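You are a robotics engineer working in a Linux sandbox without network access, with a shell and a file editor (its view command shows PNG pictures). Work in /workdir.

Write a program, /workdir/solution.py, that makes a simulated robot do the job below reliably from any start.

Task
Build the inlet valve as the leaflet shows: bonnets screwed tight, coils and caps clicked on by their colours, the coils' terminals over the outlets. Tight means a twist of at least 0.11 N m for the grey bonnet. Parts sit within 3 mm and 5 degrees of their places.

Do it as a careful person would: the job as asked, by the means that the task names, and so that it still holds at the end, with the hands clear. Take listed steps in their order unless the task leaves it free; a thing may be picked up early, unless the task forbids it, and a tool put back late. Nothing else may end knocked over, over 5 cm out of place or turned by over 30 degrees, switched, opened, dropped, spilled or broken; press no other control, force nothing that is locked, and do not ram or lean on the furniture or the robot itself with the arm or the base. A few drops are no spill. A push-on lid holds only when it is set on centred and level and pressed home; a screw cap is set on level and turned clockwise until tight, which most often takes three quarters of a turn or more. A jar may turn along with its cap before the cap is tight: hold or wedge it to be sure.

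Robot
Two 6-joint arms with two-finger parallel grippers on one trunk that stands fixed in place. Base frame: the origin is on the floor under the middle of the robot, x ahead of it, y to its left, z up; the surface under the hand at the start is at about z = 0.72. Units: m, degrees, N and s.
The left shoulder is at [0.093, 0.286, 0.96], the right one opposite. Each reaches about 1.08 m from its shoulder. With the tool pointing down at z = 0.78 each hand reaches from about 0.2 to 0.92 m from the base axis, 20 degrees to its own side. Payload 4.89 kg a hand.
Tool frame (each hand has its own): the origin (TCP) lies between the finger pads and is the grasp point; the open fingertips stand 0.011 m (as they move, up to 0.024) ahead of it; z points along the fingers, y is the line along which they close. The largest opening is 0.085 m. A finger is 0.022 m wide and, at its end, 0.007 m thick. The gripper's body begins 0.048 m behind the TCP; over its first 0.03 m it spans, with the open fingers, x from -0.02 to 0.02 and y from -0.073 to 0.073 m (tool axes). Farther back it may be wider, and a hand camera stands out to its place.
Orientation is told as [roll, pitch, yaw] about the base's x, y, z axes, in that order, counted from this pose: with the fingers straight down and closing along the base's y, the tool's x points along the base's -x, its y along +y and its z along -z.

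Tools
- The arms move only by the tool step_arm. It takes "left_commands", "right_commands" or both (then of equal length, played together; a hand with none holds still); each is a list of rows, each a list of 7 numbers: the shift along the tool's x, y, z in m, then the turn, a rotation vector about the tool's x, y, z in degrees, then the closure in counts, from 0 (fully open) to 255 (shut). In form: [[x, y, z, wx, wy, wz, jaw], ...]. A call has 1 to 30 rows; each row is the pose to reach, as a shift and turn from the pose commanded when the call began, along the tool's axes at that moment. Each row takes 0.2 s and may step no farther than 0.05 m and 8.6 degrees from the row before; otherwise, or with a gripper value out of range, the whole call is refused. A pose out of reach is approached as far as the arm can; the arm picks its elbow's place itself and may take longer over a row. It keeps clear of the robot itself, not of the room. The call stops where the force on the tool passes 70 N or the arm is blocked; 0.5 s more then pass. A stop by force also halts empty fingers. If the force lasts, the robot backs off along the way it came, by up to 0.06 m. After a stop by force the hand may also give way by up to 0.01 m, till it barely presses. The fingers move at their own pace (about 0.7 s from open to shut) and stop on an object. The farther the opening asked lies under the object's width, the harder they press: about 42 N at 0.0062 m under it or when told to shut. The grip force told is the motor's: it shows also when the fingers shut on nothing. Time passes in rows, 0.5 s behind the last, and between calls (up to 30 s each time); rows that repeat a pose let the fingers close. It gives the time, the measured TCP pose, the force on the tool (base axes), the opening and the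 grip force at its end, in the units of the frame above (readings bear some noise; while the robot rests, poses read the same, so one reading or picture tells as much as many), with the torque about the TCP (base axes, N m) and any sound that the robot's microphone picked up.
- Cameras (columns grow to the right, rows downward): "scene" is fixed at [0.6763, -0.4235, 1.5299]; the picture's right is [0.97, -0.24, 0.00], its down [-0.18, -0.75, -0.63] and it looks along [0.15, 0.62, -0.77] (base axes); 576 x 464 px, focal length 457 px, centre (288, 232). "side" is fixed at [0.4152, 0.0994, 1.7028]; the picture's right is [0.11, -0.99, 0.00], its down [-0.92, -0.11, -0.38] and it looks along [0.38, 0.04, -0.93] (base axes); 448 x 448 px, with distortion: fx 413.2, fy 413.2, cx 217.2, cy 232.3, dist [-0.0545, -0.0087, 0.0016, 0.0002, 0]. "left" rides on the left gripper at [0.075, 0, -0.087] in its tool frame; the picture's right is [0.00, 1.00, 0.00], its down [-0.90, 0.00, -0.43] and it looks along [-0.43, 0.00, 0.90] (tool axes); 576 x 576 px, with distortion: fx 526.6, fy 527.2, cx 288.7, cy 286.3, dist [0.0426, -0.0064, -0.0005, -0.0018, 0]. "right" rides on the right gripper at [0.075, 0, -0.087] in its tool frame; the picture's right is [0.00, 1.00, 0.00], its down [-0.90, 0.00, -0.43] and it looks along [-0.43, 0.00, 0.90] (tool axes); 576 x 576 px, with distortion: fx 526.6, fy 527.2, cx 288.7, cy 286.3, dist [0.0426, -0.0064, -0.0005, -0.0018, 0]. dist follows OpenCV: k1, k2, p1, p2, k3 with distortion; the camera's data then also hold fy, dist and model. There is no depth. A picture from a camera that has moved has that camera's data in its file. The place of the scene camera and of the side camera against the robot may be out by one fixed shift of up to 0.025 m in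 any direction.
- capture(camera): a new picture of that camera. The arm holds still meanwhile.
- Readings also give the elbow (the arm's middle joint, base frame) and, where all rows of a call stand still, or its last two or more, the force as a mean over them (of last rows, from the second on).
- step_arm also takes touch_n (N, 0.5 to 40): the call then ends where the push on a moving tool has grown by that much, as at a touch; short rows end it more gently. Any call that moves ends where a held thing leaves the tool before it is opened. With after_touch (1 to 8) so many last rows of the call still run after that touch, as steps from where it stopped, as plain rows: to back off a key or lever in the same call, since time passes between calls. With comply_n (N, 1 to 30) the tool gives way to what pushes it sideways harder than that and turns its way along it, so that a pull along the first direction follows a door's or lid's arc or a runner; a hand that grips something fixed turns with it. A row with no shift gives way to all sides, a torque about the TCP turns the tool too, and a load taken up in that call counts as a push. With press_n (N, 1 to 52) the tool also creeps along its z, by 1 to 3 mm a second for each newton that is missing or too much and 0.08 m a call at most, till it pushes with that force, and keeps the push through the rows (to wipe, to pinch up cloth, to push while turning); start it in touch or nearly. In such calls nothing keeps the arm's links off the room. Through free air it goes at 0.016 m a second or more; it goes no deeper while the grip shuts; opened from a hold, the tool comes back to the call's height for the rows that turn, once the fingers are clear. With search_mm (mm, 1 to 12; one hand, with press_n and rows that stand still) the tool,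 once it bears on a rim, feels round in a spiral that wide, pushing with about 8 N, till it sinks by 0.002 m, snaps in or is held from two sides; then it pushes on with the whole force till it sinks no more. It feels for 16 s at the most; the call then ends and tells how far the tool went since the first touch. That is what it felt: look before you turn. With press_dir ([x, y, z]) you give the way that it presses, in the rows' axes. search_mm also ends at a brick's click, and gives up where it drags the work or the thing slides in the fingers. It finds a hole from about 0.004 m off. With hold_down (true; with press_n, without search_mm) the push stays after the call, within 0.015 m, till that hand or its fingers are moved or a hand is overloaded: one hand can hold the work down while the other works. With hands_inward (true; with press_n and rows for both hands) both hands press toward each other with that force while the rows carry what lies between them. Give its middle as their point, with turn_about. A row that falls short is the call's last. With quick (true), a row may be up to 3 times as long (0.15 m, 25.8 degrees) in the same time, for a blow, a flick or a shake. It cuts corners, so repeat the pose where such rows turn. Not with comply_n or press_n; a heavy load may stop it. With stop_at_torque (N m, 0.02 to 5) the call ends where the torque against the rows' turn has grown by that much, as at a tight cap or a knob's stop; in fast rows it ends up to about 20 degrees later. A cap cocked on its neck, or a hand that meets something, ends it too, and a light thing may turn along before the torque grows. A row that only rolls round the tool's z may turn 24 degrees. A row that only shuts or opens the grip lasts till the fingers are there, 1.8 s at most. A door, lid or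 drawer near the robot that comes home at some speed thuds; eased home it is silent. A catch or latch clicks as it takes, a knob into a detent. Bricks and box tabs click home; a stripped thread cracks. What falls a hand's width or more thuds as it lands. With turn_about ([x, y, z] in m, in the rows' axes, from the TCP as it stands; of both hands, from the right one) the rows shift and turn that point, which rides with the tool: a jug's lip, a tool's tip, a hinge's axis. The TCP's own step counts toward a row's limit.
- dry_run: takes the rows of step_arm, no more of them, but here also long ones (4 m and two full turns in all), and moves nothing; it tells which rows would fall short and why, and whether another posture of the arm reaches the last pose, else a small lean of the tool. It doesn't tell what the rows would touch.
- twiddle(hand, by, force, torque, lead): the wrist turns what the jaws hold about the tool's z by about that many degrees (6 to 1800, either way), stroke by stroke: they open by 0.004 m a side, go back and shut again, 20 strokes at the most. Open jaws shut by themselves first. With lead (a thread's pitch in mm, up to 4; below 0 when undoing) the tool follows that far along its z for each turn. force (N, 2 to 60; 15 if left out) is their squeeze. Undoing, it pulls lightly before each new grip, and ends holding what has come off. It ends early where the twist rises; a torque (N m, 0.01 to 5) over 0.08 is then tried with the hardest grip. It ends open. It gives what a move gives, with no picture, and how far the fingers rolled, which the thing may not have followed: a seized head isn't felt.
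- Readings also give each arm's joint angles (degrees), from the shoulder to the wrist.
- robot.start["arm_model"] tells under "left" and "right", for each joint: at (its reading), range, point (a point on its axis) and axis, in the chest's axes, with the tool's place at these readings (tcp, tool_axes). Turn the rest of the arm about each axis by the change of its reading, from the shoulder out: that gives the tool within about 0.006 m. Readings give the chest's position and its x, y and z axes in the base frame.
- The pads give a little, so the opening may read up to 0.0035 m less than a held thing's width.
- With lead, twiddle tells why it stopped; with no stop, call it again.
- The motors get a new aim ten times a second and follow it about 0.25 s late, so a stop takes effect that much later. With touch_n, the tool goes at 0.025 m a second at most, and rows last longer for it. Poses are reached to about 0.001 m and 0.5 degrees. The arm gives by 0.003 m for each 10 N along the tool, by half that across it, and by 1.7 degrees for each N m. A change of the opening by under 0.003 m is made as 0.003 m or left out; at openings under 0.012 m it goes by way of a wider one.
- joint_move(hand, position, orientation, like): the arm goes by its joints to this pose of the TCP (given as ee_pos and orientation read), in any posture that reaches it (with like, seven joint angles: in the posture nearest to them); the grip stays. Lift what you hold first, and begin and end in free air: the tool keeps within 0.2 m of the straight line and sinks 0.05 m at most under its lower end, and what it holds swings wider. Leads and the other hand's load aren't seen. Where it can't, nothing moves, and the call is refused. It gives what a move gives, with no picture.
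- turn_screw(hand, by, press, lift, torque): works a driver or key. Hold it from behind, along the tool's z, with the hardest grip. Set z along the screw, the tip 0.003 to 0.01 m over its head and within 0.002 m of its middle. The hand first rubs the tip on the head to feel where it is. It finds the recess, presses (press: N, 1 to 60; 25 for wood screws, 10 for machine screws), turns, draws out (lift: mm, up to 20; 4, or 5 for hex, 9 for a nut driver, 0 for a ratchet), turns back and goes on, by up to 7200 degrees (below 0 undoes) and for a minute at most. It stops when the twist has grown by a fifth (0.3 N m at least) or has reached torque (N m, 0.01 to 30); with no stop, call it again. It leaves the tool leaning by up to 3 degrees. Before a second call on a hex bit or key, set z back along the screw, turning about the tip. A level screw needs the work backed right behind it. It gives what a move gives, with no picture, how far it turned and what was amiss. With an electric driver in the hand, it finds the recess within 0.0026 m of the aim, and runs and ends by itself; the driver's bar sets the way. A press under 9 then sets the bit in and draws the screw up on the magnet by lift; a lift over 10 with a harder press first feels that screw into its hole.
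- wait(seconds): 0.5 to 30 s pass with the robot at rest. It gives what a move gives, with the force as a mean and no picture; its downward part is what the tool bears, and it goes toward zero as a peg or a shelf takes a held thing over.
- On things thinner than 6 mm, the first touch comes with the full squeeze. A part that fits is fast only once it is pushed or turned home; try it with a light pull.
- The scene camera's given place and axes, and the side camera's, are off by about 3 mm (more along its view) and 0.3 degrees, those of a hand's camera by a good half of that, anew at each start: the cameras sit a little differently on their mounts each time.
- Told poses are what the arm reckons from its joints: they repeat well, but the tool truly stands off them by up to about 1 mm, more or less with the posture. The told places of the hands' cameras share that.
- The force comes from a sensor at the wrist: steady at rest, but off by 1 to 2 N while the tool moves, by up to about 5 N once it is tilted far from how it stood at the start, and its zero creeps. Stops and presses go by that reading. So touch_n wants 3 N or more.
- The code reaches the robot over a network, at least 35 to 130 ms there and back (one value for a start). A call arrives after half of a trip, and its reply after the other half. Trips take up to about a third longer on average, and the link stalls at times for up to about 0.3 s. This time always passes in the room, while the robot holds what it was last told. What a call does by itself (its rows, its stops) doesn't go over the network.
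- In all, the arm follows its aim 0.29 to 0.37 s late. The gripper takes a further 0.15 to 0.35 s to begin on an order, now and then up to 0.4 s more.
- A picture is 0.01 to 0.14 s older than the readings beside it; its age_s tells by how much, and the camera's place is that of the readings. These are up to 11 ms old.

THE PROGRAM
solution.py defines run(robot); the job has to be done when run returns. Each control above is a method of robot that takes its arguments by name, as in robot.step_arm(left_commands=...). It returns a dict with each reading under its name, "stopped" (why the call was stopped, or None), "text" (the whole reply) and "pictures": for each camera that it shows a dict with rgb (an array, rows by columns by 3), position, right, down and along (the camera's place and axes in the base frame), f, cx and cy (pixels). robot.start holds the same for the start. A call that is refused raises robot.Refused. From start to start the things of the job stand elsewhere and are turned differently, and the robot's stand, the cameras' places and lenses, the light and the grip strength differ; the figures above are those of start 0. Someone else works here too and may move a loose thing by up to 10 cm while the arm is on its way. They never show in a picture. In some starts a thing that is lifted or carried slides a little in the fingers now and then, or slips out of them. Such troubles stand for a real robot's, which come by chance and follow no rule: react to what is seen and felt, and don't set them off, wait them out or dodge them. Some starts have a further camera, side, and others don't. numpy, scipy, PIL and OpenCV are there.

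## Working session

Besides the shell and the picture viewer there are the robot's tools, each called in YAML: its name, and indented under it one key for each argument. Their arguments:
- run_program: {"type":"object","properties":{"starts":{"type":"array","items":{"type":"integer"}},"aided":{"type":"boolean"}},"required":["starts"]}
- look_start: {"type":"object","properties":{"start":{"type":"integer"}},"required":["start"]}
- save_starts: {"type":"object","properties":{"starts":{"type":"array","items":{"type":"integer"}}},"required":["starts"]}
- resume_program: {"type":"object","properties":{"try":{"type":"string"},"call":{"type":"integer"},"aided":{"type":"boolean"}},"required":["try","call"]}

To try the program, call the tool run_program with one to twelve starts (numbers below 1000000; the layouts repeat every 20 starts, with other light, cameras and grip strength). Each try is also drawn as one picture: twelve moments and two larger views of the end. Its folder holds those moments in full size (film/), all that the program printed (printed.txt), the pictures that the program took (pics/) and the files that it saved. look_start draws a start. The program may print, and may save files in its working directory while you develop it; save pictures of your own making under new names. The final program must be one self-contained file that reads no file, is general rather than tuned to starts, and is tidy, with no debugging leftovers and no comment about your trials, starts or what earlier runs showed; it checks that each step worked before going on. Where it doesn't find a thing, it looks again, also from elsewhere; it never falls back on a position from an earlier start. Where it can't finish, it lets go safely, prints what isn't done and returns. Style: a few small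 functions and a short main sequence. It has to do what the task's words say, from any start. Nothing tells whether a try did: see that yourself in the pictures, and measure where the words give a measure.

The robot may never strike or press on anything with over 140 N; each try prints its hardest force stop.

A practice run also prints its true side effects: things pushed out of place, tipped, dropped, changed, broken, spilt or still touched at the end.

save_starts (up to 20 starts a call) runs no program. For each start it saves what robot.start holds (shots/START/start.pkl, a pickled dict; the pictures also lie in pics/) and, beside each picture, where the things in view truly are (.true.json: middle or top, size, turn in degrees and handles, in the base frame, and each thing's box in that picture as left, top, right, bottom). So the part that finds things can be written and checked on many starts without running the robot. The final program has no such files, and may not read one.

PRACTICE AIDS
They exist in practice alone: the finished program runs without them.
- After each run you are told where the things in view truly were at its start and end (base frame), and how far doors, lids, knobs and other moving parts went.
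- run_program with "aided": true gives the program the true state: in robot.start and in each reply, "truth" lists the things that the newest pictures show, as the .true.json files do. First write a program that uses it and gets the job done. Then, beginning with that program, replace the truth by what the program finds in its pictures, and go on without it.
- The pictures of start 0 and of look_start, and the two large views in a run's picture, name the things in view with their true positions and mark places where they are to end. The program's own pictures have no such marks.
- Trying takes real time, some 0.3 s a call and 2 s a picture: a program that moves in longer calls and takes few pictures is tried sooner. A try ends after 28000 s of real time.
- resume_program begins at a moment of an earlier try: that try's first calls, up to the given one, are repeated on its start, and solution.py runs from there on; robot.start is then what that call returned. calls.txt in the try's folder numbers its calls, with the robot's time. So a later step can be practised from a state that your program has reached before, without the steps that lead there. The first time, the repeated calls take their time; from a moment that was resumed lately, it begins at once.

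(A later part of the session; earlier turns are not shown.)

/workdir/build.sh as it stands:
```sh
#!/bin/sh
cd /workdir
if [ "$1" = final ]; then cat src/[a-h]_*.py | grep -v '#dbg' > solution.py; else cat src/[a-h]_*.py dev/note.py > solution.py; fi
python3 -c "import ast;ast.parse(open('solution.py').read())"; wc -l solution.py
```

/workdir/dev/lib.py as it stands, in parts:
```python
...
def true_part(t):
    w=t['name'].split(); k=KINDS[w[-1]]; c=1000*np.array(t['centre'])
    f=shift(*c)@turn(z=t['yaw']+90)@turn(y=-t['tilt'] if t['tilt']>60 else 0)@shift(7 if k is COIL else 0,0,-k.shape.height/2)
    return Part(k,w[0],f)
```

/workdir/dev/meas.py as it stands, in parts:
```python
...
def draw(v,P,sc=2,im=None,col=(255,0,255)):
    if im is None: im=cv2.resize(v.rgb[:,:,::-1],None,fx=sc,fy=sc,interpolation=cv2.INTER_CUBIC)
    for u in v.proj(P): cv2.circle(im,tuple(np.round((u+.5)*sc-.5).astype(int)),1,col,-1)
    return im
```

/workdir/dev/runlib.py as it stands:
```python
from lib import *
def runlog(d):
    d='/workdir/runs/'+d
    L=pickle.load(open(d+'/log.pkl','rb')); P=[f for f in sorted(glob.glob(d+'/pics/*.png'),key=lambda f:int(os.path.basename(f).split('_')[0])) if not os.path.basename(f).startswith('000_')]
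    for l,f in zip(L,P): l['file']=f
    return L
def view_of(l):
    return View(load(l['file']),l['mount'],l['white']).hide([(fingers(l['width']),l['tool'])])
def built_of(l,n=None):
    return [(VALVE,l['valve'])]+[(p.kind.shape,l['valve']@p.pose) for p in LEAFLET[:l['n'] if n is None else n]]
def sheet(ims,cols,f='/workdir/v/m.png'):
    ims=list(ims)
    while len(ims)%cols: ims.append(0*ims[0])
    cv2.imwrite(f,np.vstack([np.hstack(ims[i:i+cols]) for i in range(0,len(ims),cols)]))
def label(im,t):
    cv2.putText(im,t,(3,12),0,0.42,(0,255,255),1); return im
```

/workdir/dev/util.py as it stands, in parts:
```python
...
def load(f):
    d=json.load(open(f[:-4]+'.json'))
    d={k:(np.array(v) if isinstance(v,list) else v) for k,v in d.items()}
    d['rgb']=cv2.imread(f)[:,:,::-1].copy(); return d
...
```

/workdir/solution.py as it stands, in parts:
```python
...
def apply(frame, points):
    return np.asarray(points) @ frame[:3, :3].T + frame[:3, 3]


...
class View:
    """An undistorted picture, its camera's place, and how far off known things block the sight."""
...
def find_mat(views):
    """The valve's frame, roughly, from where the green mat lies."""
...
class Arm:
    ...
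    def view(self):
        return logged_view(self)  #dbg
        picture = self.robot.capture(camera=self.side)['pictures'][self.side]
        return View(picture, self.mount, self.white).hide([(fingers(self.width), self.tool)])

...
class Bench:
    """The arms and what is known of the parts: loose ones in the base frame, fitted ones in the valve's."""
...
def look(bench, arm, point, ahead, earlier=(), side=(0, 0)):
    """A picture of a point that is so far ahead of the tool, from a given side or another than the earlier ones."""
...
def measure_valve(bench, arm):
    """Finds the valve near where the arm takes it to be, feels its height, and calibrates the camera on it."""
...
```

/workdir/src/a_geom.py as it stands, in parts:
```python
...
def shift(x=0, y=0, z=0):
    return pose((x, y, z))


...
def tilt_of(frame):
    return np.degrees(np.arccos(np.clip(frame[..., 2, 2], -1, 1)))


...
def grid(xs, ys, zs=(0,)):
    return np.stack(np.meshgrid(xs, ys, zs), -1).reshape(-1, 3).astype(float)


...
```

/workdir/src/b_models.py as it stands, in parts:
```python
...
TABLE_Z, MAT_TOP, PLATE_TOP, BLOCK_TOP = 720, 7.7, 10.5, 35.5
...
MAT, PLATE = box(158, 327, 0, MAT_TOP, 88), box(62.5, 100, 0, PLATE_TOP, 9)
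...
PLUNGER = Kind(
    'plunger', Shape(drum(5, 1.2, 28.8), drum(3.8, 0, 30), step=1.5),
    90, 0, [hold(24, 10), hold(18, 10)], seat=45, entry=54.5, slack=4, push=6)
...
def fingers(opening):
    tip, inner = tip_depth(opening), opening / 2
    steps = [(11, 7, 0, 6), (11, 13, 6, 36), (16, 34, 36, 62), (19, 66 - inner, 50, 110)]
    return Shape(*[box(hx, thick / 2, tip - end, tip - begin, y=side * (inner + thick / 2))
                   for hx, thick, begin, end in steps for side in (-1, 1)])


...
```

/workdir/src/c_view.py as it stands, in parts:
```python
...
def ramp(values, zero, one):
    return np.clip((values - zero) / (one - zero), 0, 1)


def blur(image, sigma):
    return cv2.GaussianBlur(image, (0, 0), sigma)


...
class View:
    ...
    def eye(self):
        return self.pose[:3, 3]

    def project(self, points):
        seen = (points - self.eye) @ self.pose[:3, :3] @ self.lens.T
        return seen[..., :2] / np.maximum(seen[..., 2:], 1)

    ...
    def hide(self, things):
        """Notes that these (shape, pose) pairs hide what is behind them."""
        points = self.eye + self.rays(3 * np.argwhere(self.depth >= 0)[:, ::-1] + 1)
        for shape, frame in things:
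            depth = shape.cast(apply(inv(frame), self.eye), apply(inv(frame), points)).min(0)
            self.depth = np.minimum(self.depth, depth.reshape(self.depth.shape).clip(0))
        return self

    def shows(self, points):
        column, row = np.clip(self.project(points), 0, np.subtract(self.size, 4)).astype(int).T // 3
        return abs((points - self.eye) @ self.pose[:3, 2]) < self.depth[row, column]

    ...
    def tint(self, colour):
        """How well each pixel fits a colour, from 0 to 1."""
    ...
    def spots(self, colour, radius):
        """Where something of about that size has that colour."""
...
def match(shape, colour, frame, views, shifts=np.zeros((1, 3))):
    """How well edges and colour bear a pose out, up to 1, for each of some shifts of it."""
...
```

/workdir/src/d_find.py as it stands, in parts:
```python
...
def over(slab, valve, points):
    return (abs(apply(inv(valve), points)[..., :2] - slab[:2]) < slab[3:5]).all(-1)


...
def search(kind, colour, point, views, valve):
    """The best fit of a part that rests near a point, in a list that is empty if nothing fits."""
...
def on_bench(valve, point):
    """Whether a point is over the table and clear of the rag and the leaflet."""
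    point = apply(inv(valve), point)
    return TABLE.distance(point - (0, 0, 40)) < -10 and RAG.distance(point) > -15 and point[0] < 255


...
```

```bash
cd /workdir && cat dev/lib.py | head -60; python3 - <<'E'
import json,glob
for s in range(20):
    seen={}
    for f in glob.glob(f'shots/{s}/**/*.true.json',recursive=True):
        j=json.load(open(f))
        j=j if isinstance(j,list) else j.get('things',j)
        for t in j:
            if 'plunger' in t['name']: seen[tuple(t['centre'])]=t.get('tilt')
    print(s,seen)
E
```

```text
from util import *
import glob as _g
for _f in sorted(_g.glob('/workdir/src/[a-h]_*.py')): exec(open(_f).read())
np.set_printoptions(precision=2, suppress=True, linewidth=170)
RUNS = {int(d.split('start')[1]): d for d in _g.glob('/workdir/runs/00[67]_start*') if os.path.exists(d+'/data.pkl')}
def data(s): return pickle.load(open(RUNS[s]+'/data.pkl','rb'))
def draw(view, items, scale=1, crop=None):
    im = np.clip(view.rgb,0,255).astype(np.uint8)[:,:,::-1]
    im = cv2.resize(im, None, fx=scale, fy=scale, interpolation=cv2.INTER_CUBIC)
    for it in items:
        shape, frame = it[:2]; col = it[2] if len(it)>2 else (255,0,255)
        _, px, _, _ = view.edges(shape, frame)
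        for p in px:
            q=((p+0.5)*scale-0.5).round().astype(int)
            if 0<=q[0]<im.shape[1] and 0<=q[1]<im.shape[0]: im[q[1],q[0]]=col
            if scale>1.5: cv2.circle(im,tuple(int(a) for a in q),1,col,-1)
    if crop is not None:
        c=(view.project(crop[0])*scale).astype(int); r=crop[1]
        im=cv2.copyMakeBorder(im,r,r,r,r,0); c=np.clip(c,0,[im.shape[1]-2*r,im.shape[0]-2*r]); im=im[c[1]:c[1]+2*r,c[0]:c[0]+2*r]
    return np.ascontiguousarray(im)
CAL=pickle.load(open('/workdir/dev/cal.pkl','rb'))
KINDS={k.name:k for k in (DIAPHRAGM,PLUNGER,BONNET,STRAINER,CAP,COIL)}
def views_of(s,want='survey'):
    log,_=data(s); o=[]
    for tag,sd,pic,tool,w in log:
        if (isinstance(tag,dict) if want=='close' else tag==want):
            m,f,wh=CAL[s,sd]; v=View(pic,m,wh).hide([(fingers(w),tool)]); v.side=sd; v.tag=tag; o.append(v)
    return o
def true_part(t):
    w=t['name'].split(); k=KINDS[w[-1]]; c=1000*np.array(t['centre'])
    f=shift(*c)@turn(z=t['yaw']+90)@turn(y=-t['tilt'] if t['tilt']>60 else 0)@shift(7 if k is COIL else 0,0,-k.shape.height/2)
    return Part(k,w[0],f)
0 {(0.554, 0.187, 0.735): 0, (0.766, 0.419, 0.743): 0, (0.746, 0.322, 0.743): 0}
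1 {(0.526, -0.008, 0.735): 0, (0.863, 0.222, 0.743): 0, (0.79, 0.094, 0.743): 0}
2 {(0.705, 0.03, 0.735): 0, (0.777, 0.369, 0.735): 0, (0.847, 0.365, 0.735): 0}
3 {(0.658, 0.171, 0.735): 0, (0.838, 0.357, 0.743): 0, (0.778, 0.469, 0.735): 0}
4 {(0.658, 0.21, 0.743): 0, (0.676, 0.423, 0.735): 0, (0.541, 0.409, 0.735): 0}
5 {(0.814, 0.208, 0.743): 0, (0.897, 0.418, 0.735): 0, (0.855, 0.274, 0.743): 0}
6 {(0.551, 0.001, 0.735): 0, (0.63, 0.242, 0.743): 0, (0.742, 0.19, 0.743): 0}
7 {(0.766, 0.12, 0.743): 0, (0.712, 0.261, 0.735): 0, (0.815, 0.388, 0.735): 0}
8 {(0.787, 0.021, 0.743): 0, (0.669, 0.114, 0.735): 0, (0.609, 0.218, 0.735): 0}
9 {(0.714, 0.108, 0.743): 0, (0.626, 0.286, 0.735): 0, (0.669, 0.255, 0.743): 0}
10 {(0.764, 0.208, 0.743): 0, (0.728, 0.3, 0.743): 0, (0.628, 0.292, 0.735): 0}
11 {(0.664, 0.095, 0.735): 0, (0.663, 0.142, 0.735): 0, (0.74, 0.159, 0.743): 0}
12 {(0.606, 0.034, 0.735): 0, (0.66, 0.201, 0.735): 0, (0.525, 0.271, 0.735): 0}
13 {(0.698, 0.149, 0.743): 0, (0.716, 0.309, 0.743): 0, (0.754, 0.297, 0.743): 0}
14 {(0.764, 0.241, 0.743): 0, (0.612, 0.302, 0.735): 0, (0.744, 0.347, 0.743): 0}
15 {(0.619, 0.211, 0.735): 0, (0.843, 0.439, 0.735): 0, (0.667, 0.435, 0.735): 0}
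16 {(0.613, 0.108, 0.735): 0, (0.604, 0.224, 0.725): 90, (0.79, 0.215, 0.743): 0}
17 {(0.663, 0.196, 0.735): 0, (0.678, 0.286, 0.743): 0, (0.614, 0.285, 0.735): 0}
18 {(0.652, 0.128, 0.735): 0, (0.895, 0.366, 0.735): 0, (0.737, 0.286, 0.743): 0}
19 {(0.624, 0.123, 0.735): 0, (0.751, 0.293, 0.743): 0, (0.611, 0.214, 0.735): 0}
```

```bash
cd /workdir && ./build.sh && cat >> solution.py <<'E'


def run(robot):
    bench = Bench(robot)
    arm = bench.arms[0]
    arm.valve = find_mat([View(picture) for picture in robot.start['pictures'].values()])
    measure_valve(bench, arm)
    stations = np.array([(130, 100), (130, 330), (-30, 330), (-30, 100), (-170, 100), (-170, 330)])
    for r in range(3):
        for x, y in stations + [(0, 0), (60, 80), (-50, -70)][r]:
            v = look(bench, arm, apply(arm.valve, (x, y * arm.sign, 0)), 220, side=(-1, 0))
            v.log.update(tag=f'r{r}', n=0)
    arm.view()
E
```

```text
1257 solution.py
```

run_program:
  starts: [60,68,82,83,84,91,92,95,96,97]
  aided: true

```text
start 60: the program ran to its end; ended at 84 s after 52 calls; force stops 0; side effects: none; picture: runs/018_start60/film.png
truly, at the start (base frame, m): black diaphragm middle [0.687, 0.236, 0.729], turned -155.0 degrees; black diaphragm middle [0.69, 0.328, 0.729], turned 68.0 degrees; steel plunger middle [0.766, 0.419, 0.743], turned 2.0 degrees; black diaphragm middle [0.591, 0.361, 0.729], turned 114.0 degrees; steel plunger middle [0.746, 0.322, 0.743], turned 75.0 degrees; orange inlet strainer middle [0.739, -0.192, 0.741], turned 63.0 degrees; orange inlet strainer middle [0.669, -0.01, 0.733], turned 146.0 degrees; grey bonnet middle [0.925, 0.225, 0.742], turned -40.0 degrees; red coil middle [0.891, -0.182, 0.741], turned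 -90.0 degrees; grey bonnet middle [0.888, 0.312, 0.754], turned -90.0 degrees; yellow coil middle [0.946, -0.046, 0.741], turned -166.0 degrees; grey bonnet middle [0.838, 0.515, 0.734], turned -140.0 degrees; blue coil middle [0.891, -0.112, 0.741], turned -90.0 degrees; red inlet cap middle [0.735, -0.144, 0.742], turned 70.0 degrees; blue inlet cap middle [0.781, -0.037, 0.742], turned -80.0 degrees; valve body middle [0.799, 0.1, 0.748], turned -90.0 degrees
truly, at the end (base frame, m): black diaphragm middle [0.687, 0.236, 0.729], turned -155.0 degrees; steel plunger middle [0.554, 0.187, 0.735], turned 11.0 degrees; black diaphragm middle [0.69, 0.328, 0.729], turned 68.0 degrees; steel plunger middle [0.766, 0.419, 0.743], turned 2.0 degrees; black diaphragm middle [0.591, 0.361, 0.729], turned 114.0 degrees; steel plunger middle [0.746, 0.322, 0.743], turned 75.0 degrees; orange inlet strainer middle [0.739, -0.192, 0.741], turned 63.0 degrees; orange inlet strainer middle [0.669, -0.01, 0.733], turned 146.0 degrees; grey bonnet middle [0.925, 0.225, 0.742], turned -40.0 degrees; red coil middle [0.891, -0.182, 0.741], turned -90.0 degrees; grey bonnet middle [0.888, 0.312, 0.754], turned -90.0 degrees; yellow coil middle [0.946, -0.046, 0.741], turned -166.0 degrees; grey bonnet middle [0.838, 0.515, 0.734], turned -140.0 degrees; blue coil middle [0.891, -0.112, 0.741], turned -90.0 degrees; red inlet cap middle [0.735, -0.144, 0.742], turned 70.0 degrees; blue inlet cap middle [0.781, -0.037, 0.742], turned -80.0 degrees

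start 68: the program ran to its end; ended at 81 s after 51 calls; force stops 0; side effects: none; picture: runs/018_start68/film.png
truly, at the start (base frame, m): black diaphragm middle [0.69, 0.045, 0.729], turned -68.0 degrees; steel plunger middle [0.787, 0.021, 0.743], turned 5.0 degrees; black diaphragm middle [0.796, 0.248, 0.73], turned 8.0 degrees; steel plunger middle [0.669, 0.114, 0.735], turned 140.0 degrees; black diaphragm middle [0.783, 0.306, 0.729], turned -19.0 degrees; steel plunger middle [0.609, 0.218, 0.735], turned 11.0 degrees; orange inlet strainer middle [0.748, -0.393, 0.741], turned -60.0 degrees; orange inlet strainer middle [0.668, -0.097, 0.733], turned 27.0 degrees; grey bonnet middle [0.947, -0.017, 0.742], turned 177.0 degrees; red coil middle [0.891, -0.382, 0.741], turned -90.0 degrees; grey bonnet middle [0.888, 0.112, 0.754], turned -90.0 degrees; yellow coil middle [0.929, -0.188, 0.741], turned 78.0 degrees; grey bonnet middle [0.854, 0.23, 0.738], turned -177.0 degrees; blue coil middle [0.958, -0.319, 0.741], turned 68.0 degrees; red inlet cap middle [0.709, -0.341, 0.738], turned -95.0 degrees; blue inlet cap middle [0.771, -0.237, 0.742], turned 26.0 degrees
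truly, at the end (base frame, m): black diaphragm middle [0.69, 0.045, 0.729], turned -68.0 degrees; steel plunger middle [0.787, 0.021, 0.743], turned 5.0 degrees; black diaphragm middle [0.796, 0.248, 0.73], turned 8.0 degrees; steel plunger middle [0.669, 0.114, 0.735], turned 140.0 degrees; black diaphragm middle [0.783, 0.306, 0.729], turned -19.0 degrees; steel plunger middle [0.609, 0.218, 0.735], turned 11.0 degrees; orange inlet strainer middle [0.748, -0.393, 0.741], turned -60.0 degrees; orange inlet strainer middle [0.668, -0.097, 0.733], turned 27.0 degrees; grey bonnet middle [0.947, -0.017, 0.742], turned 177.0 degrees; red coil middle [0.891, -0.382, 0.741], turned -90.0 degrees; grey bonnet middle [0.888, 0.112, 0.754], turned -90.0 degrees; yellow coil middle [0.929, -0.188, 0.741], turned 78.0 degrees; grey bonnet middle [0.854, 0.23, 0.738], turned -177.0 degrees; blue coil middle [0.958, -0.319, 0.741], turned 68.0 degrees; red inlet cap middle [0.709, -0.341, 0.738], turned -95.0 degrees; blue inlet cap middle [0.771, -0.237, 0.742], turned 26.0 degrees

start 82: the program ran to its end; ended at 83 s after 51 calls; force stops 0; side effects: none; picture: runs/018_start82/film.png
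truly, at the start (base frame, m): black diaphragm middle [0.703, 0.163, 0.73], turned -90.0 degrees; steel plunger middle [0.705, 0.03, 0.735], turned 60.0 degrees; black diaphragm middle [0.821, 0.28, 0.737], turned -81.0 degrees; steel plunger middle [0.777, 0.369, 0.735], turned -155.0 degrees; black diaphragm middle [0.784, 0.232, 0.737], turned -84.0 degrees; steel plunger middle [0.847, 0.365, 0.735], turned -43.0 degrees; orange inlet strainer middle [0.67, -0.055, 0.733], turned 64.0 degrees; orange inlet strainer middle [0.801, -0.278, 0.741], turned -164.0 degrees; grey bonnet middle [0.942, 0.077, 0.742], turned -40.0 degrees; red coil middle [0.891, -0.282, 0.741], turned -90.0 degrees; grey bonnet middle [0.888, 0.212, 0.754], turned -90.0 degrees; yellow coil middle [0.949, -0.12, 0.741], turned 140.0 degrees; grey bonnet middle [0.916, 0.287, 0.742], turned 149.0 degrees; blue coil middle [0.891, -0.212, 0.741], turned -90.0 degrees; red inlet cap middle [0.806, -0.217, 0.742], turned 154.0 degrees; blue inlet cap middle [0.696, -0.194, 0.736], turned 91.0 degrees
truly, at the end (base frame, m): black diaphragm middle [0.703, 0.163, 0.73], turned -90.0 degrees; steel plunger middle [0.705, 0.03, 0.735], turned 60.0 degrees; black diaphragm middle [0.821, 0.28, 0.737], turned -81.0 degrees; steel plunger middle [0.777, 0.369, 0.735], turned -155.0 degrees; black diaphragm middle [0.784, 0.232, 0.737], turned -84.0 degrees; steel plunger middle [0.847, 0.365, 0.735], turned -43.0 degrees; orange inlet strainer middle [0.67, -0.055, 0.733], turned 64.0 degrees; orange inlet strainer middle [0.801, -0.278, 0.741], turned -164.0 degrees; grey bonnet middle [0.942, 0.077, 0.742], turned -40.0 degrees; red coil middle [0.891, -0.282, 0.741], turned -90.0 degrees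; grey bonnet middle [0.888, 0.212, 0.754], turned -90.0 degrees; yellow coil middle [0.949, -0.12, 0.741], turned 140.0 degrees; grey bonnet middle [0.916, 0.287, 0.742], turned 149.0 degrees; blue coil middle [0.891, -0.212, 0.741], turned -90.0 degrees; red inlet cap middle [0.806, -0.217, 0.742], turned 154.0 degrees; blue inlet cap middle [0.696, -0.194, 0.736], turned 91.0 degrees

start 83: the program ran to its end; ended at 81 s after 51 calls; force stops 0; side effects: none; picture: runs/018_start83/film.png
truly, at the start (base frame, m): black diaphragm middle [0.767, 0.182, 0.737], turned -100.0 degrees; steel plunger middle [0.658, 0.171, 0.735], turned 23.0 degrees; black diaphragm middle [0.735, 0.242, 0.737], turned -99.0 degrees; steel plunger middle [0.838, 0.357, 0.743], turned -120.0 degrees; black diaphragm middle [0.612, 0.32, 0.729], turned -173.0 degrees; steel plunger middle [0.778, 0.469, 0.735], turned 35.0 degrees; orange inlet strainer middle [0.842, -0.23, 0.741], turned -97.0 degrees; orange inlet strainer middle [0.77, -0.177, 0.741], turned -35.0 degrees; grey bonnet middle [0.956, 0.19, 0.742], turned 154.0 degrees; red coil middle [0.891, -0.232, 0.741], turned -90.0 degrees; grey bonnet middle [0.888, 0.262, 0.754], turned -90.0 degrees; yellow coil middle [0.933, -0.059, 0.741], turned 28.0 degrees; grey bonnet middle [0.871, 0.435, 0.734], turned 7.0 degrees; blue coil middle [0.891, -0.162, 0.741], turned -90.0 degrees; red inlet cap middle [0.67, -0.135, 0.734], turned -102.0 degrees; blue inlet cap middle [0.668, -0.075, 0.734], turned 68.0 degrees
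truly, at the end (base frame, m): black diaphragm middle [0.767, 0.182, 0.737], turned -100.0 degrees; steel plunger middle [0.658, 0.171, 0.735], turned 23.0 degrees; black diaphragm middle [0.735, 0.242, 0.737], turned -99.0 degrees; steel plunger middle [0.838, 0.357, 0.743], turned -120.0 degrees; black diaphragm middle [0.612, 0.32, 0.729], turned -173.0 degrees; steel plunger middle [0.778, 0.469, 0.735], turned 35.0 degrees; orange inlet strainer middle [0.842, -0.23, 0.741], turned -97.0 degrees; orange inlet strainer middle [0.77, -0.177, 0.741], turned -35.0 degrees; grey bonnet middle [0.956, 0.19, 0.742], turned 154.0 degrees; red coil middle [0.891, -0.232, 0.741], turned -90.0 degrees; grey bonnet middle [0.888, 0.262, 0.754], turned -90.0 degrees; yellow coil middle [0.933, -0.059, 0.741], turned 28.0 degrees; grey bonnet middle [0.871, 0.435, 0.734], turned 7.0 degrees; blue coil middle [0.891, -0.162, 0.741], turned -90.0 degrees; red inlet cap middle [0.67, -0.135, 0.734], turned -102.0 degrees; blue inlet cap middle [0.668, -0.075, 0.734], turned 68.0 degrees

start 84: the program ran to its end; ended at 79 s after 52 calls; force stops 0; side effects: none; picture: runs/018_start84/film.png
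truly, at the start (base frame, m): black diaphragm middle [0.613, 0.213, 0.733], turned 47.0 degrees; steel plunger middle [0.658, 0.21, 0.743], turned -28.0 degrees; black diaphragm middle [0.722, 0.348, 0.737], turned -150.0 degrees; steel plunger middle [0.676, 0.423, 0.735], turned -7.0 degrees; black diaphragm middle [0.524, 0.293, 0.729], turned -93.0 degrees; steel plunger middle [0.541, 0.409, 0.735], turned 117.0 degrees; orange inlet strainer middle [0.708, -0.23, 0.741], turned -149.0 degrees; orange inlet strainer middle [0.63, -0.233, 0.741], turned 63.0 degrees; grey bonnet middle [0.854, 0.215, 0.742], turned 128.0 degrees; red coil middle [0.803, -0.231, 0.741], turned -57.0 degrees; grey bonnet middle [0.788, 0.262, 0.754], turned -90.0 degrees; yellow coil middle [0.864, -0.023, 0.741], turned 11.0 degrees; grey bonnet middle [0.825, 0.417, 0.734], turned 91.0 degrees; blue coil middle [0.791, -0.162, 0.741], turned -90.0 degrees; red inlet cap middle [0.658, -0.183, 0.742], turned -90.0 degrees; blue inlet cap middle [0.636, -0.122, 0.742], turned 29.0 degrees
truly, at the end (base frame, m): black diaphragm middle [0.613, 0.213, 0.733], turned 47.0 degrees; steel plunger middle [0.658, 0.21, 0.743], turned -28.0 degrees; black diaphragm middle [0.722, 0.348, 0.737], turned -150.0 degrees; steel plunger middle [0.676, 0.423, 0.735], turned -7.0 degrees; black diaphragm middle [0.524, 0.293, 0.729], turned -93.0 degrees; steel plunger middle [0.541, 0.409, 0.735], turned 117.0 degrees; orange inlet strainer middle [0.708, -0.23, 0.741], turned -149.0 degrees; orange inlet strainer middle [0.63, -0.233, 0.741], turned 63.0 degrees; grey bonnet middle [0.854, 0.215, 0.742], turned 128.0 degrees; red coil middle [0.803, -0.231, 0.741], turned -57.0 degrees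; grey bonnet middle [0.788, 0.262, 0.754], turned -90.0 degrees; yellow coil middle [0.864, -0.023, 0.741], turned 11.0 degrees; grey bonnet middle [0.825, 0.417, 0.734], turned 91.0 degrees; blue coil middle [0.791, -0.162, 0.741], turned -90.0 degrees; red inlet cap middle [0.658, -0.183, 0.742], turned -90.0 degrees; blue inlet cap middle [0.636, -0.122, 0.742], turned 29.0 degrees

start 91: the program ran to its end; ended at 82 s after 52 calls; force stops 0; side effects: none; picture: runs/018_start91/film.png
truly, at the start (base frame, m): black diaphragm middle [0.714, 0.107, 0.734], turned -104.0 degrees; steel plunger middle [0.664, 0.095, 0.735], turned -64.0 degrees; black diaphragm middle [0.773, 0.258, 0.737], turned 91.0 degrees; steel plunger middle [0.663, 0.142, 0.735], turned -173.0 degrees; black diaphragm middle [0.846, 0.342, 0.729], turned 29.0 degrees; steel plunger middle [0.74, 0.159, 0.743], turned -132.0 degrees; orange inlet strainer middle [0.82, -0.376, 0.741], turned -128.0 degrees; orange inlet strainer middle [0.904, -0.408, 0.733], turned -57.0 degrees; grey bonnet middle [0.945, 0.088, 0.742], turned -118.0 degrees; red coil middle [0.891, -0.332, 0.741], turned -90.0 degrees; grey bonnet middle [0.888, 0.162, 0.754], turned -90.0 degrees; yellow coil middle [0.924, -0.075, 0.741], turned -97.0 degrees; grey bonnet middle [0.781, 0.327, 0.734], turned 29.0 degrees; blue coil middle [0.891, -0.262, 0.741], turned -90.0 degrees; red inlet cap middle [0.794, -0.302, 0.742], turned 58.0 degrees; blue inlet cap middle [0.706, -0.209, 0.738], turned 29.0 degrees
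truly, at the end (base frame, m): black diaphragm middle [0.714, 0.107, 0.734], turned -104.0 degrees; steel plunger middle [0.664, 0.095, 0.735], turned -64.0 degrees; black diaphragm middle [0.773, 0.258, 0.737], turned 91.0 degrees; steel plunger middle [0.663, 0.142, 0.735], turned -173.0 degrees; black diaphragm middle [0.846, 0.342, 0.729], turned 29.0 degrees; steel plunger middle [0.74, 0.159, 0.743], turned -132.0 degrees; orange inlet strainer middle [0.82, -0.376, 0.741], turned -128.0 degrees; orange inlet strainer middle [0.904, -0.408, 0.733], turned -57.0 degrees; grey bonnet middle [0.945, 0.088, 0.742], turned -118.0 degrees; red coil middle [0.891, -0.332, 0.741], turned -90.0 degrees; grey bonnet middle [0.888, 0.162, 0.754], turned -90.0 degrees; yellow coil middle [0.924, -0.075, 0.741], turned -97.0 degrees; grey bonnet middle [0.781, 0.327, 0.734], turned 29.0 degrees; blue coil middle [0.891, -0.262, 0.741], turned -90.0 degrees; red inlet cap middle [0.794, -0.302, 0.742], turned 58.0 degrees; blue inlet cap middle [0.706, -0.209, 0.738], turned 29.0 degrees

start 92: the program ran to its end; ended at 85 s after 51 calls; force stops 0; side effects: none; picture: runs/018_start92/film.png
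truly, at the start (base frame, m): black diaphragm middle [0.663, 0.153, 0.733], turned 32.0 degrees; steel plunger middle [0.606, 0.034, 0.735], turned -5.0 degrees; black diaphragm middle [0.715, 0.371, 0.729], turned 63.0 degrees; steel plunger middle [0.66, 0.201, 0.735], turned 160.0 degrees; black diaphragm middle [0.676, 0.274, 0.737], turned -36.0 degrees; steel plunger middle [0.525, 0.271, 0.735], turned -95.0 degrees; orange inlet strainer middle [0.785, -0.318, 0.741], turned -175.0 degrees; orange inlet strainer middle [0.647, -0.141, 0.729], turned -92.0 degrees; grey bonnet middle [0.899, 0.12, 0.742], turned 53.0 degrees; red coil middle [0.841, -0.282, 0.741], turned -90.0 degrees; grey bonnet middle [0.838, 0.212, 0.754], turned -90.0 degrees; yellow coil middle [0.87, -0.088, 0.741], turned -170.0 degrees; grey bonnet middle [0.839, 0.359, 0.734], turned -106.0 degrees; blue coil middle [0.841, -0.212, 0.741], turned -90.0 degrees; red inlet cap middle [0.714, -0.259, 0.742], turned -177.0 degrees; blue inlet cap middle [0.611, -0.134, 0.734], turned 91.0 degrees
truly, at the end (base frame, m): black diaphragm middle [0.663, 0.153, 0.733], turned 32.0 degrees; steel plunger middle [0.606, 0.034, 0.735], turned -5.0 degrees; black diaphragm middle [0.715, 0.371, 0.729], turned 63.0 degrees; steel plunger middle [0.66, 0.201, 0.735], turned 160.0 degrees; black diaphragm middle [0.676, 0.274, 0.737], turned -36.0 degrees; steel plunger middle [0.525, 0.271, 0.735], turned -95.0 degrees; orange inlet strainer middle [0.785, -0.318, 0.741], turned -175.0 degrees; orange inlet strainer middle [0.647, -0.141, 0.729], turned -92.0 degrees; grey bonnet middle [0.899, 0.12, 0.742], turned 53.0 degrees; red coil middle [0.841, -0.282, 0.741], turned -90.0 degrees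; grey bonnet middle [0.838, 0.212, 0.754], turned -90.0 degrees; yellow coil middle [0.87, -0.088, 0.741], turned -170.0 degrees; grey bonnet middle [0.839, 0.359, 0.734], turned -106.0 degrees; blue coil middle [0.841, -0.212, 0.741], turned -90.0 degrees; red inlet cap middle [0.714, -0.259, 0.742], turned -177.0 degrees; blue inlet cap middle [0.611, -0.134, 0.734], turned 91.0 degrees

start 95: the program ran to its end; ended at 86 s after 51 calls; force stops 0; side effects: none; picture: runs/018_start95/film.png
truly, at the start (base frame, m): black diaphragm middle [0.689, 0.259, 0.737], turned 167.0 degrees; steel plunger middle [0.619, 0.211, 0.735], turned -32.0 degrees; black diaphragm middle [0.58, 0.317, 0.729], turned -65.0 degrees; steel plunger middle [0.843, 0.439, 0.735], turned -68.0 degrees; black diaphragm middle [0.597, 0.407, 0.729], turned 155.0 degrees; steel plunger middle [0.667, 0.435, 0.735], turned -12.0 degrees; orange inlet strainer middle [0.771, -0.182, 0.741], turned -70.0 degrees; orange inlet strainer middle [0.716, -0.252, 0.733], turned -57.0 degrees; grey bonnet middle [0.893, 0.252, 0.742], turned -28.0 degrees; red coil middle [0.828, -0.234, 0.74], turned -94.0 degrees; grey bonnet middle [0.838, 0.312, 0.754], turned -90.0 degrees; yellow coil middle [0.883, 0.01, 0.741], turned -32.0 degrees; grey bonnet middle [0.748, 0.411, 0.742], turned -64.0 degrees; blue coil middle [0.841, -0.112, 0.741], turned -90.0 degrees; red inlet cap middle [0.676, -0.095, 0.742], turned 70.0 degrees; blue inlet cap middle [0.716, -0.035, 0.742], turned 176.0 degrees
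truly, at the end (base frame, m): black diaphragm middle [0.689, 0.259, 0.737], turned 167.0 degrees; steel plunger middle [0.619, 0.211, 0.735], turned -32.0 degrees; black diaphragm middle [0.58, 0.317, 0.729], turned -65.0 degrees; steel plunger middle [0.843, 0.439, 0.735], turned -68.0 degrees; black diaphragm middle [0.597, 0.407, 0.729], turned 155.0 degrees; steel plunger middle [0.667, 0.435, 0.735], turned -12.0 degrees; orange inlet strainer middle [0.771, -0.182, 0.741], turned -70.0 degrees; orange inlet strainer middle [0.716, -0.252, 0.733], turned -57.0 degrees; grey bonnet middle [0.893, 0.252, 0.742], turned -28.0 degrees; red coil middle [0.828, -0.234, 0.74], turned -93.0 degrees; grey bonnet middle [0.838, 0.312, 0.754], turned -90.0 degrees; yellow coil middle [0.883, 0.01, 0.741], turned -32.0 degrees; grey bonnet middle [0.748, 0.411, 0.742], turned -64.0 degrees; blue coil middle [0.841, -0.112, 0.741], turned -90.0 degrees; red inlet cap middle [0.676, -0.095, 0.742], turned 70.0 degrees; blue inlet cap middle [0.716, -0.035, 0.742], turned 176.0 degrees

start 96: the program ran to its end; ended at 81 s after 51 calls; force stops 0; side effects: none; picture: runs/018_start96/film.png
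truly, at the start (base frame, m): black diaphragm middle [0.664, 0.086, 0.737], turned 28.0 degrees; steel plunger middle [0.613, 0.108, 0.735], turned -152.0 degrees; black diaphragm middle [0.672, 0.182, 0.737], turned -135.0 degrees; steel plunger middle [0.604, 0.224, 0.725], turned -80.0 degrees; black diaphragm middle [0.569, 0.247, 0.729], turned -132.0 degrees; steel plunger middle [0.79, 0.215, 0.743], turned -54.0 degrees; orange inlet strainer middle [0.646, -0.34, 0.741], turned 56.0 degrees; orange inlet strainer middle [0.653, -0.407, 0.733], turned 58.0 degrees; grey bonnet middle [0.854, 0.065, 0.742], turned -81.0 degrees; red coil middle [0.794, -0.389, 0.739], turned -124.0 degrees; grey bonnet middle [0.788, 0.162, 0.754], turned -90.0 degrees; yellow coil middle [0.791, -0.192, 0.741], turned -90.0 degrees; grey bonnet middle [0.737, 0.279, 0.738], turned 27.0 degrees; blue coil middle [0.791, -0.262, 0.741], turned -90.0 degrees; red inlet cap middle [0.646, -0.292, 0.742], turned -96.0 degrees; blue inlet cap middle [0.567, -0.277, 0.734], turned 15.0 degrees
truly, at the end (base frame, m): black diaphragm middle [0.664, 0.086, 0.737], turned 28.0 degrees; steel plunger middle [0.613, 0.108, 0.735], turned -152.0 degrees; black diaphragm middle [0.672, 0.182, 0.737], turned -135.0 degrees; steel plunger middle [0.604, 0.224, 0.725], turned -80.0 degrees; black diaphragm middle [0.569, 0.247, 0.729], turned -132.0 degrees; steel plunger middle [0.79, 0.215, 0.743], turned -54.0 degrees; orange inlet strainer middle [0.646, -0.34, 0.741], turned 56.0 degrees; orange inlet strainer middle [0.653, -0.407, 0.733], turned 58.0 degrees; grey bonnet middle [0.854, 0.065, 0.742], turned -81.0 degrees; red coil middle [0.794, -0.389, 0.739], turned -124.0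 degrees; grey bonnet middle [0.788, 0.162, 0.754], turned -90.0 degrees; yellow coil middle [0.791, -0.192, 0.741], turned -90.0 degrees; grey bonnet middle [0.737, 0.279, 0.738], turned 27.0 degrees; blue coil middle [0.791, -0.262, 0.741], turned -90.0 degrees; red inlet cap middle [0.646, -0.292, 0.742], turned -96.0 degrees; blue inlet cap middle [0.567, -0.277, 0.734], turned 15.0 degrees

start 97: the program ran to its end; ended at 82 s after 51 calls; force stops 0; side effects: none; picture: runs/018_start97/film.png
truly, at the start (base frame, m): black diaphragm middle [0.618, 0.139, 0.729], turned -151.0 degrees; steel plunger middle [0.663, 0.196, 0.735], turned 10.0 degrees; black diaphragm middle [0.778, 0.431, 0.729], turned 100.0 degrees; steel plunger middle [0.678, 0.286, 0.743], turned -171.0 degrees; black diaphragm middle [0.655, 0.413, 0.729], turned 167.0 degrees; steel plunger middle [0.614, 0.285, 0.735], turned 150.0 degrees; orange inlet strainer middle [0.627, -0.178, 0.733], turned 144.0 degrees; orange inlet strainer middle [0.594, -0.271, 0.733], turned -71.0 degrees; grey bonnet middle [0.885, 0.066, 0.742], turned 54.0 degrees; red coil middle [0.817, -0.259, 0.741], turned -52.0 degrees; grey bonnet middle [0.838, 0.262, 0.754], turned -90.0 degrees; yellow coil middle [0.902, -0.072, 0.741], turned 41.0 degrees; grey bonnet middle [0.832, 0.334, 0.754], turned -90.0 degrees; blue coil middle [0.841, -0.162, 0.741], turned -90.0 degrees; red inlet cap middle [0.611, -0.082, 0.734], turned -110.0 degrees; blue inlet cap middle [0.725, -0.085, 0.742], turned 174.0 degrees
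truly, at the end (base frame, m): black diaphragm middle [0.618, 0.139, 0.729], turned -151.0 degrees; steel plunger middle [0.663, 0.196, 0.735], turned 10.0 degrees; black diaphragm middle [0.778, 0.431, 0.729], turned 100.0 degrees; steel plunger middle [0.678, 0.286, 0.743], turned -171.0 degrees; black diaphragm middle [0.655, 0.413, 0.729], turned 167.0 degrees; steel plunger middle [0.614, 0.285, 0.735], turned 150.0 degrees; orange inlet strainer middle [0.627, -0.178, 0.733], turned 144.0 degrees; orange inlet strainer middle [0.594, -0.271, 0.733], turned -71.0 degrees; grey bonnet middle [0.885, 0.066, 0.742], turned 54.0 degrees; red coil middle [0.817, -0.259, 0.741], turned -52.0 degrees; grey bonnet middle [0.838, 0.262, 0.754], turned -90.0 degrees; yellow coil middle [0.902, -0.072, 0.741], turned 41.0 degrees; grey bonnet middle [0.832, 0.334, 0.754], turned -90.0 degrees; blue coil middle [0.841, -0.162, 0.741], turned -90.0 degrees; red inlet cap middle [0.611, -0.082, 0.734], turned -110.0 degrees; blue inlet cap middle [0.725, -0.085, 0.742], turned 174.0 degrees
```

```bash
cd /workdir && export OMP_NUM_THREADS=1 OPENBLAS_NUM_THREADS=1 && cat > dev/t19.py <<'E'
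from runlib import *
out=[]; ims=[]
D={}
for d in sorted(glob.glob('/workdir/runs/018_*')):
    L=runlog(os.path.basename(d))
    pl={tuple(t['centre']):t for l in L for t in l['truth'] if 'plunger' in t['name']}
    D[d]=[(l,load(l['file'])) for l in L if l['tag']]
    for c,t in pl.items():
        p=true_part(t); row=[]
        top=p.middle+(0,0,15 if t['tilt']<60 else 3)
        for l in L:
            if not l['tag']: continue
            v=view_of(l)
            if not v.shows(top[None])[0]: continue
            size = 5 * v.lens[0, 0] / (v.eye[2] - TABLE_Z)
            heat = blur(v.tint('steel'), size / 2)
            x,y=v.project(top).astype(int); h=heat[y-6:y+7,x-6:x+7].max()
            row.append(f"{l['tag']}:{h:.2f}")
            if h<0.42: ims.append(label(draw(v,[],2,(p.middle,60)),f"{d[-2:]} {h:.2f}"))
        print(d[-2:],c,' '.join(row))
pickle.dump(D,open('/workdir/dev/sv18.pkl','wb'))
sheet(ims[:50],10)
E
cd dev && python3 t19.py
```

```text
60 (0.766, 0.419, 0.743) r0:0.97 r0:0.87 r1:0.98 r1:0.83 r1:0.87 r2:0.88 r2:0.60
60 (0.746, 0.322, 0.743) r0:0.97 r0:0.96 r0:0.92 r1:0.99 r1:0.92 r2:0.94 r2:0.89
60 (0.554, 0.187, 0.735) r0:0.91 r2:0.81
68 (0.787, 0.021, 0.743) r0:0.56 r0:0.85 r1:0.84 r1:0.49 r2:0.98 r2:0.55 r2:0.74 r2:0.59 r2:0.75
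68 (0.669, 0.114, 0.735) r0:0.69 r0:0.33 r1:0.37 r2:0.60 r2:0.17
68 (0.609, 0.218, 0.735) r0:0.12 r1:0.84 r2:0.36
82 (0.705, 0.03, 0.735) r0:0.93 r0:0.84 r1:0.88 r2:0.88 r2:0.82
82 (0.777, 0.369, 0.735) r0:0.82 r0:0.65 r1:0.89 r1:0.73 r2:0.77 r2:0.64
82 (0.847, 0.365, 0.735) r0:0.93 r0:0.75 r0:0.46 r1:0.82 r1:0.46 r2:0.89 r2:0.72 r2:0.54
83 (0.658, 0.171, 0.735) r0:0.64 r1:0.81 r2:0.90 r2:0.67 r2:0.62
83 (0.838, 0.357, 0.743) r0:0.99 r0:0.92 r0:0.88 r1:0.96 r1:0.96 r1:0.89 r2:0.98 r2:0.90 r2:0.83
83 (0.778, 0.469, 0.735) r0:0.78 r0:0.49 r1:0.84 r1:0.36 r2:0.77
84 (0.658, 0.21, 0.743) r0:0.96 r0:0.84 r1:0.99 r1:0.84 r2:0.93 r2:0.94 r2:0.84 r2:0.86
84 (0.676, 0.423, 0.735) r0:0.75 r0:0.31 r1:0.85 r1:0.26 r2:0.73 r2:0.47
84 (0.541, 0.409, 0.735) r0:0.66 r1:0.82 r2:0.92 r2:0.70
91 (0.664, 0.095, 0.735) r0:0.77 r1:0.85 r2:0.89 r2:0.89 r2:0.76 r2:0.75
91 (0.663, 0.142, 0.735) r0:0.77 r0:0.83 r1:0.85 r2:0.90 r2:0.77 r2:0.75
91 (0.74, 0.159, 0.743) r0:0.98 r0:0.98 r0:0.90 r0:0.80 r1:0.99 r1:0.95 r2:0.96 r2:0.90
92 (0.606, 0.034, 0.735) r0:0.74 r2:0.87 r2:0.41
92 (0.66, 0.201, 0.735) r0:0.93 r0:0.92 r0:0.86 r0:0.85 r1:0.86 r2:0.85 r2:0.59
92 (0.525, 0.271, 0.735) r0:0.85 r2:0.71
95 (0.619, 0.211, 0.735) r0:0.84 r1:0.88 r2:0.93 r2:0.79 r2:0.82
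95 (0.843, 0.439, 0.735) r0:0.93 r0:0.66 r0:0.56 r1:0.85 r1:0.86 r1:0.78 r2:0.88 r2:0.75
95 (0.667, 0.435, 0.735) r0:0.93 r0:0.79 r1:0.85 r1:0.87 r2:0.88 r2:0.75
96 (0.613, 0.108, 0.735) r0:0.93 r0:0.88 r1:0.92 r2:0.94 r2:0.93 r2:0.85
96 (0.604, 0.224, 0.725) r0:0.97 r0:0.95 r0:0.91 r1:0.95 r1:0.95 r2:0.96 r2:0.89
96 (0.79, 0.215, 0.743) r0:0.98 r0:0.91 r0:0.79 r0:0.84 r1:0.94 r1:0.93 r1:0.86 r2:0.97 r2:0.89
97 (0.663, 0.196, 0.735) r0:0.94 r0:0.85 r1:0.90 r2:0.92 r2:0.92 r2:0.91 r2:0.82
97 (0.678, 0.286, 0.743) r0:0.98 r0:0.96 r0:0.93 r1:0.93 r2:0.95 r2:0.91
97 (0.614, 0.285, 0.735) r0:0.81 r0:0.83 r1:0.87 r2:0.91 r2:0.76
```

View /workdir/v/m.png

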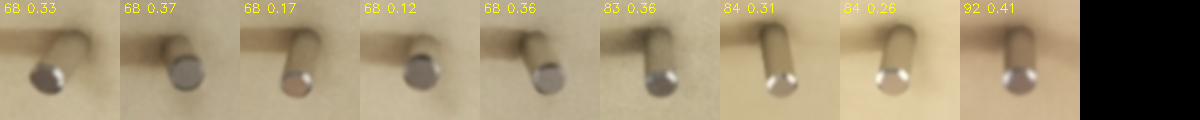

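```bash
cd /workdir && export OMP_NUM_THREADS=1 OPENBLAS_NUM_THREADS=1 && cat > dev/t20.py <<'E'
from runlib import *
D=pickle.load(open('/workdir/dev/sv18.pkl','rb'))
def t_proj(v,bias=(1.06,1,0.92),a=0.88,b=0.7):
    rgb=v.rgb/np.float32(v.white)+4
    c=np.log(rgb*np.float32(bias)); c-=c.mean(2,keepdims=True)
    m=(cv2.medianBlur(np.uint8(np.clip(128+200*c,0,255)),101)-np.float32(127.5))/200
    return ramp((c*m).sum(2)/((m*m).sum(2)),a,b)
def t_diff(v,a=0.06,b=0.13):
    rgb=v.rgb/np.float32(v.white)+4
    c=np.log(rgb); c-=c.mean(2,keepdims=True)
    m=(cv2.medianBlur(np.uint8(np.clip(128+200*c,0,255)),101)-np.float32(127.5))/200
    return ramp(norm(c-m,axis=2),a,b)
V={'old':lambda v:v.tint('steel'),'proj':t_proj,'proj0':lambda v:t_proj(v,(1,1,1),0.85,0.62),'projy':lambda v:t_proj(v,(1,1,0.9),0.88,0.7),'diff':t_diff}
H={k:[] for k in V}; N={k:0 for k in V}; ims=[]
for d,LL in D.items():
    pl={tuple(t['centre']):t for l,_ in LL for t in l['truth'] if 'plunger' in t['name']}
    for l,pic in LL:
        v=View(pic,l['mount'],l['white']).hide([(fingers(l['width']),l['tool'])])
        size = 5 * v.lens[0, 0] / (v.eye[2] - TABLE_Z)
        T={k:f(v) for k,f in V.items()}
        for k in V:
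            v.tints['steel']=T[k]
            N[k]+=sum(on_bench(l['valve'],s) and not over(PLATE,l['valve'],s) for s in v.spots('steel',5))
        for c,t in pl.items():
            p=true_part(t); top=p.middle+(0,0,15 if t['tilt']<60 else 3)
            if not v.shows(top[None])[0]: continue
            x,y=v.project(top).astype(int)
            for k in V:
                v.tints['steel']=T[k]
                H[k].append((blur(T[k],size/2)[y-6:y+7,x-6:x+7].max(), match(PLUNGER.shape,'steel',p.pose,[v],0.5*grid(*[range(-4,5)]*2)).max()))
for k in V:
    h=np.array(H[k]); print(k,N[k],np.percentile(h[:,0],[0,1,3,10,50]),np.percentile(h[:,1],[0,1,3,10,50]))
E
cd dev && python3 t20.py
```

```text
old 25104 [0.12 0.25 0.36 0.59 0.86] [0.18 0.24 0.33 0.43 0.56]
proj 62429 [0.19 0.27 0.42 0.66 0.88] [0.11 0.23 0.32 0.42 0.55]
proj0 59265 [0.22 0.4  0.54 0.71 0.88] [0.22 0.33 0.36 0.46 0.57]
projy 60946 [0.21 0.34 0.46 0.68 0.88] [0.23 0.28 0.34 0.46 0.56]
diff 57715 [0.19 0.24 0.29 0.47 0.84] [-0.05  0.05  0.1   0.24  0.46]
```

```bash
cd /workdir && export OMP_NUM_THREADS=1 OPENBLAS_NUM_THREADS=1 && cat > dev/t21.py <<'E'
from runlib import *
D=pickle.load(open('/workdir/dev/sv18.pkl','rb'))
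LL=D['/workdir/runs/018_start60']
vs=[View(pic,l['mount'],l['white']).hide([(fingers(l['width']),l['tool'])]) for l,pic in LL if l['tag']=='r0']
valve=LL[0][0]['valve']
c=np.array([554,187,735.])
for v in vs:
    for s in v.spots('steel',5):
        if norm(s-c)<25: print(s,[(p.score,p.middle,tilt_of(p.pose)) for p in search(PLUNGER,'steel',s,vs,valve)])
sheet([draw(v,[(PLUNGER.shape,shift(554,187,720))],0.7) for v in vs],3)
E
cd dev && python3 t21.py
```

```text
[554.38 187.34 742.  ] [(np.float64(0.7589057546484927), array([554.22, 187.64, 735.1 ]), np.float64(0.0))]
```

View /workdir/v/m.png

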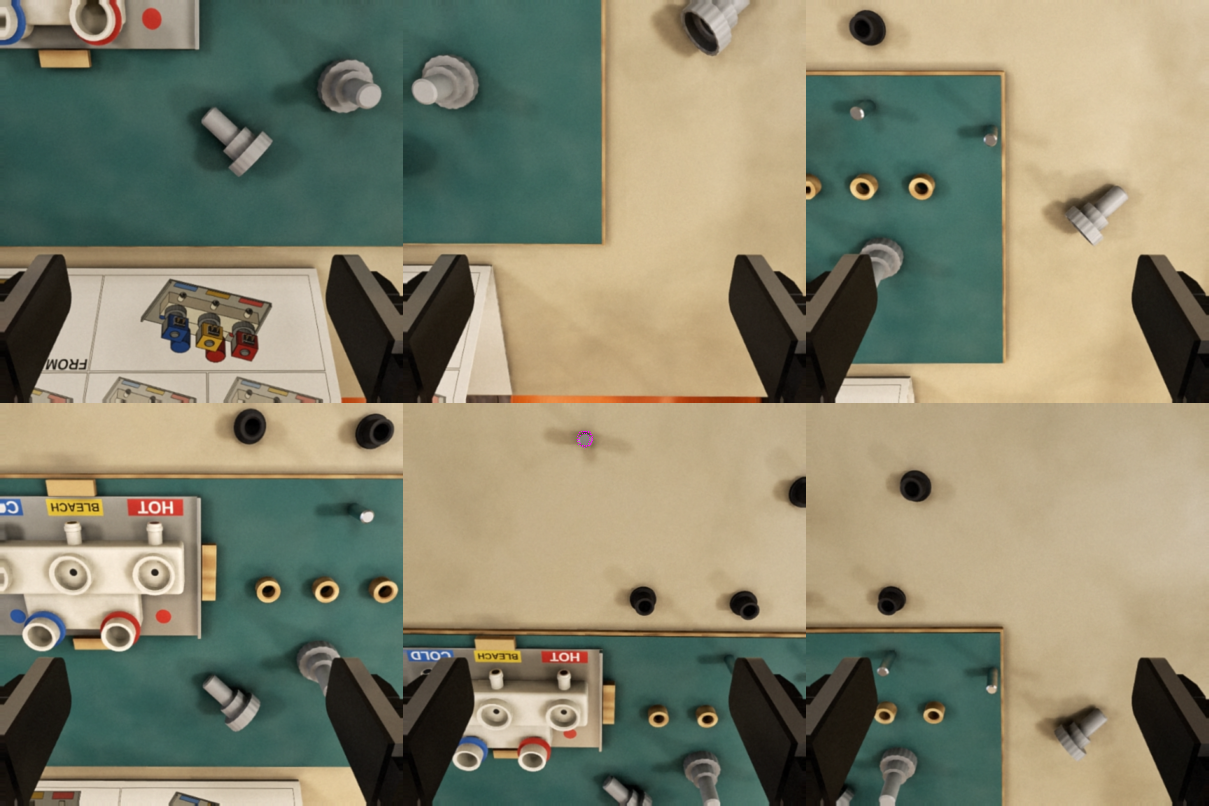

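```bash
cd /workdir && sed -n 84,92p runs/012_start60/notes.txt | cut -c1-150; echo; grep -h -B1 "^steel plunger" runs/01[12]_*/notes.txt | grep close | sed "s/.*\['//" | cut -c1-8 | sort | tr '\n' ' '; cat dev/t_pl.py | head -40
```

```text
  press {} [ 0.54 -0.35 -2.22] [-1.1  1.1  6.3]
  sits [0.62] true [-0.8  0.1  0.1] tilt 0/0
  close []
MISHAP steel plunger none is at hand
survey ['bonn 0.68 t105 ', 'bonn 0.58 t105 ', 'plun 0.47 t93 ', 'plun 0.44 t94 ', 'plun 0.37 t115 ', 'coil 0.37 t93 '] 15
  close ['0.24 t28 OFF [15.4 61.1 -5.1] tilt 0/28']
  close ['0.70 t0 true [-0.  -0.2  0.1] tilt 0/0']
steel plunger 0.70 [554.06 187.22 735.1 ] tilt 0.00 left w 10 lean 0.00 0.00 to [789.78  36.22 765.1 ] 0.00 True t 932.30
  pregrasp [ 0.07 -0.28 -0.02] [0.71] 1.00 true [-0.1  0.1  0.1] tilt 0/0

0.52 t94 0.57 t89 0.61 t0  0.61 t0  0.63 t0  0.63 t89 0.63 t89 0.64 t89 0.64 t90 0.65 t0  0.65 t0  0.66 t0  0.66 t0  0.66 t0  0.67 t90 0.67 t90 0.67 t91 0.68 t0  0.68 t0  0.69 t0  0.69 t90 0.70 t0  0.70 t0  0.70 t0  0.70 t91 0.72 t0  0.72 t0  0.72 t0  0.72 t0  0.72 t0  0.73 t0  0.73 t0  0.73 t0  0.74 t0  0.74 t0  0.74 t0  0.74 t0  0.74 t0  0.74 t0  0.74 t0  0.74 t0  0.75 t0  0.75 t0  0.75 t0  0.76 t0  0.76 t0  0.76 t0  0.76 t0  0.76 t0  0.76 t0  0.76 t0  0.76 t0  0.77 t0  0.77 t0  0.77 t0  0.77 t0  0.77 t0  0.77 t0  0.78 t0  0.78 t0  0.78 t0  0.78 t0  0.78 t0  0.78 t0  0.78 t1  0.79 t0  0.79 t0  0.79 t0  0.80 t0  0.80 t0  0.81 t0  0.81 t0  0.83 t0  from lib import *
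ims=[]
for s in sorted(RUNS):
    for t in truth(s):
        if 'plunger' in t['name']:
            p=true_part(t); n=0
            for v in views_of(s,'close')+views_of(s):
                if v.shows(p.middle[None])[0] and n<2:
                    sc=norm(v.eye-p.middle)/526*3.0; n+=1
                    im=draw(v,[],sc,(p.middle,64)); cv2.putText(im,str(s),(2,12),0,0.4,(255,0,255)); ims.append(im)
mont(ims,'v/m.png',12)
```

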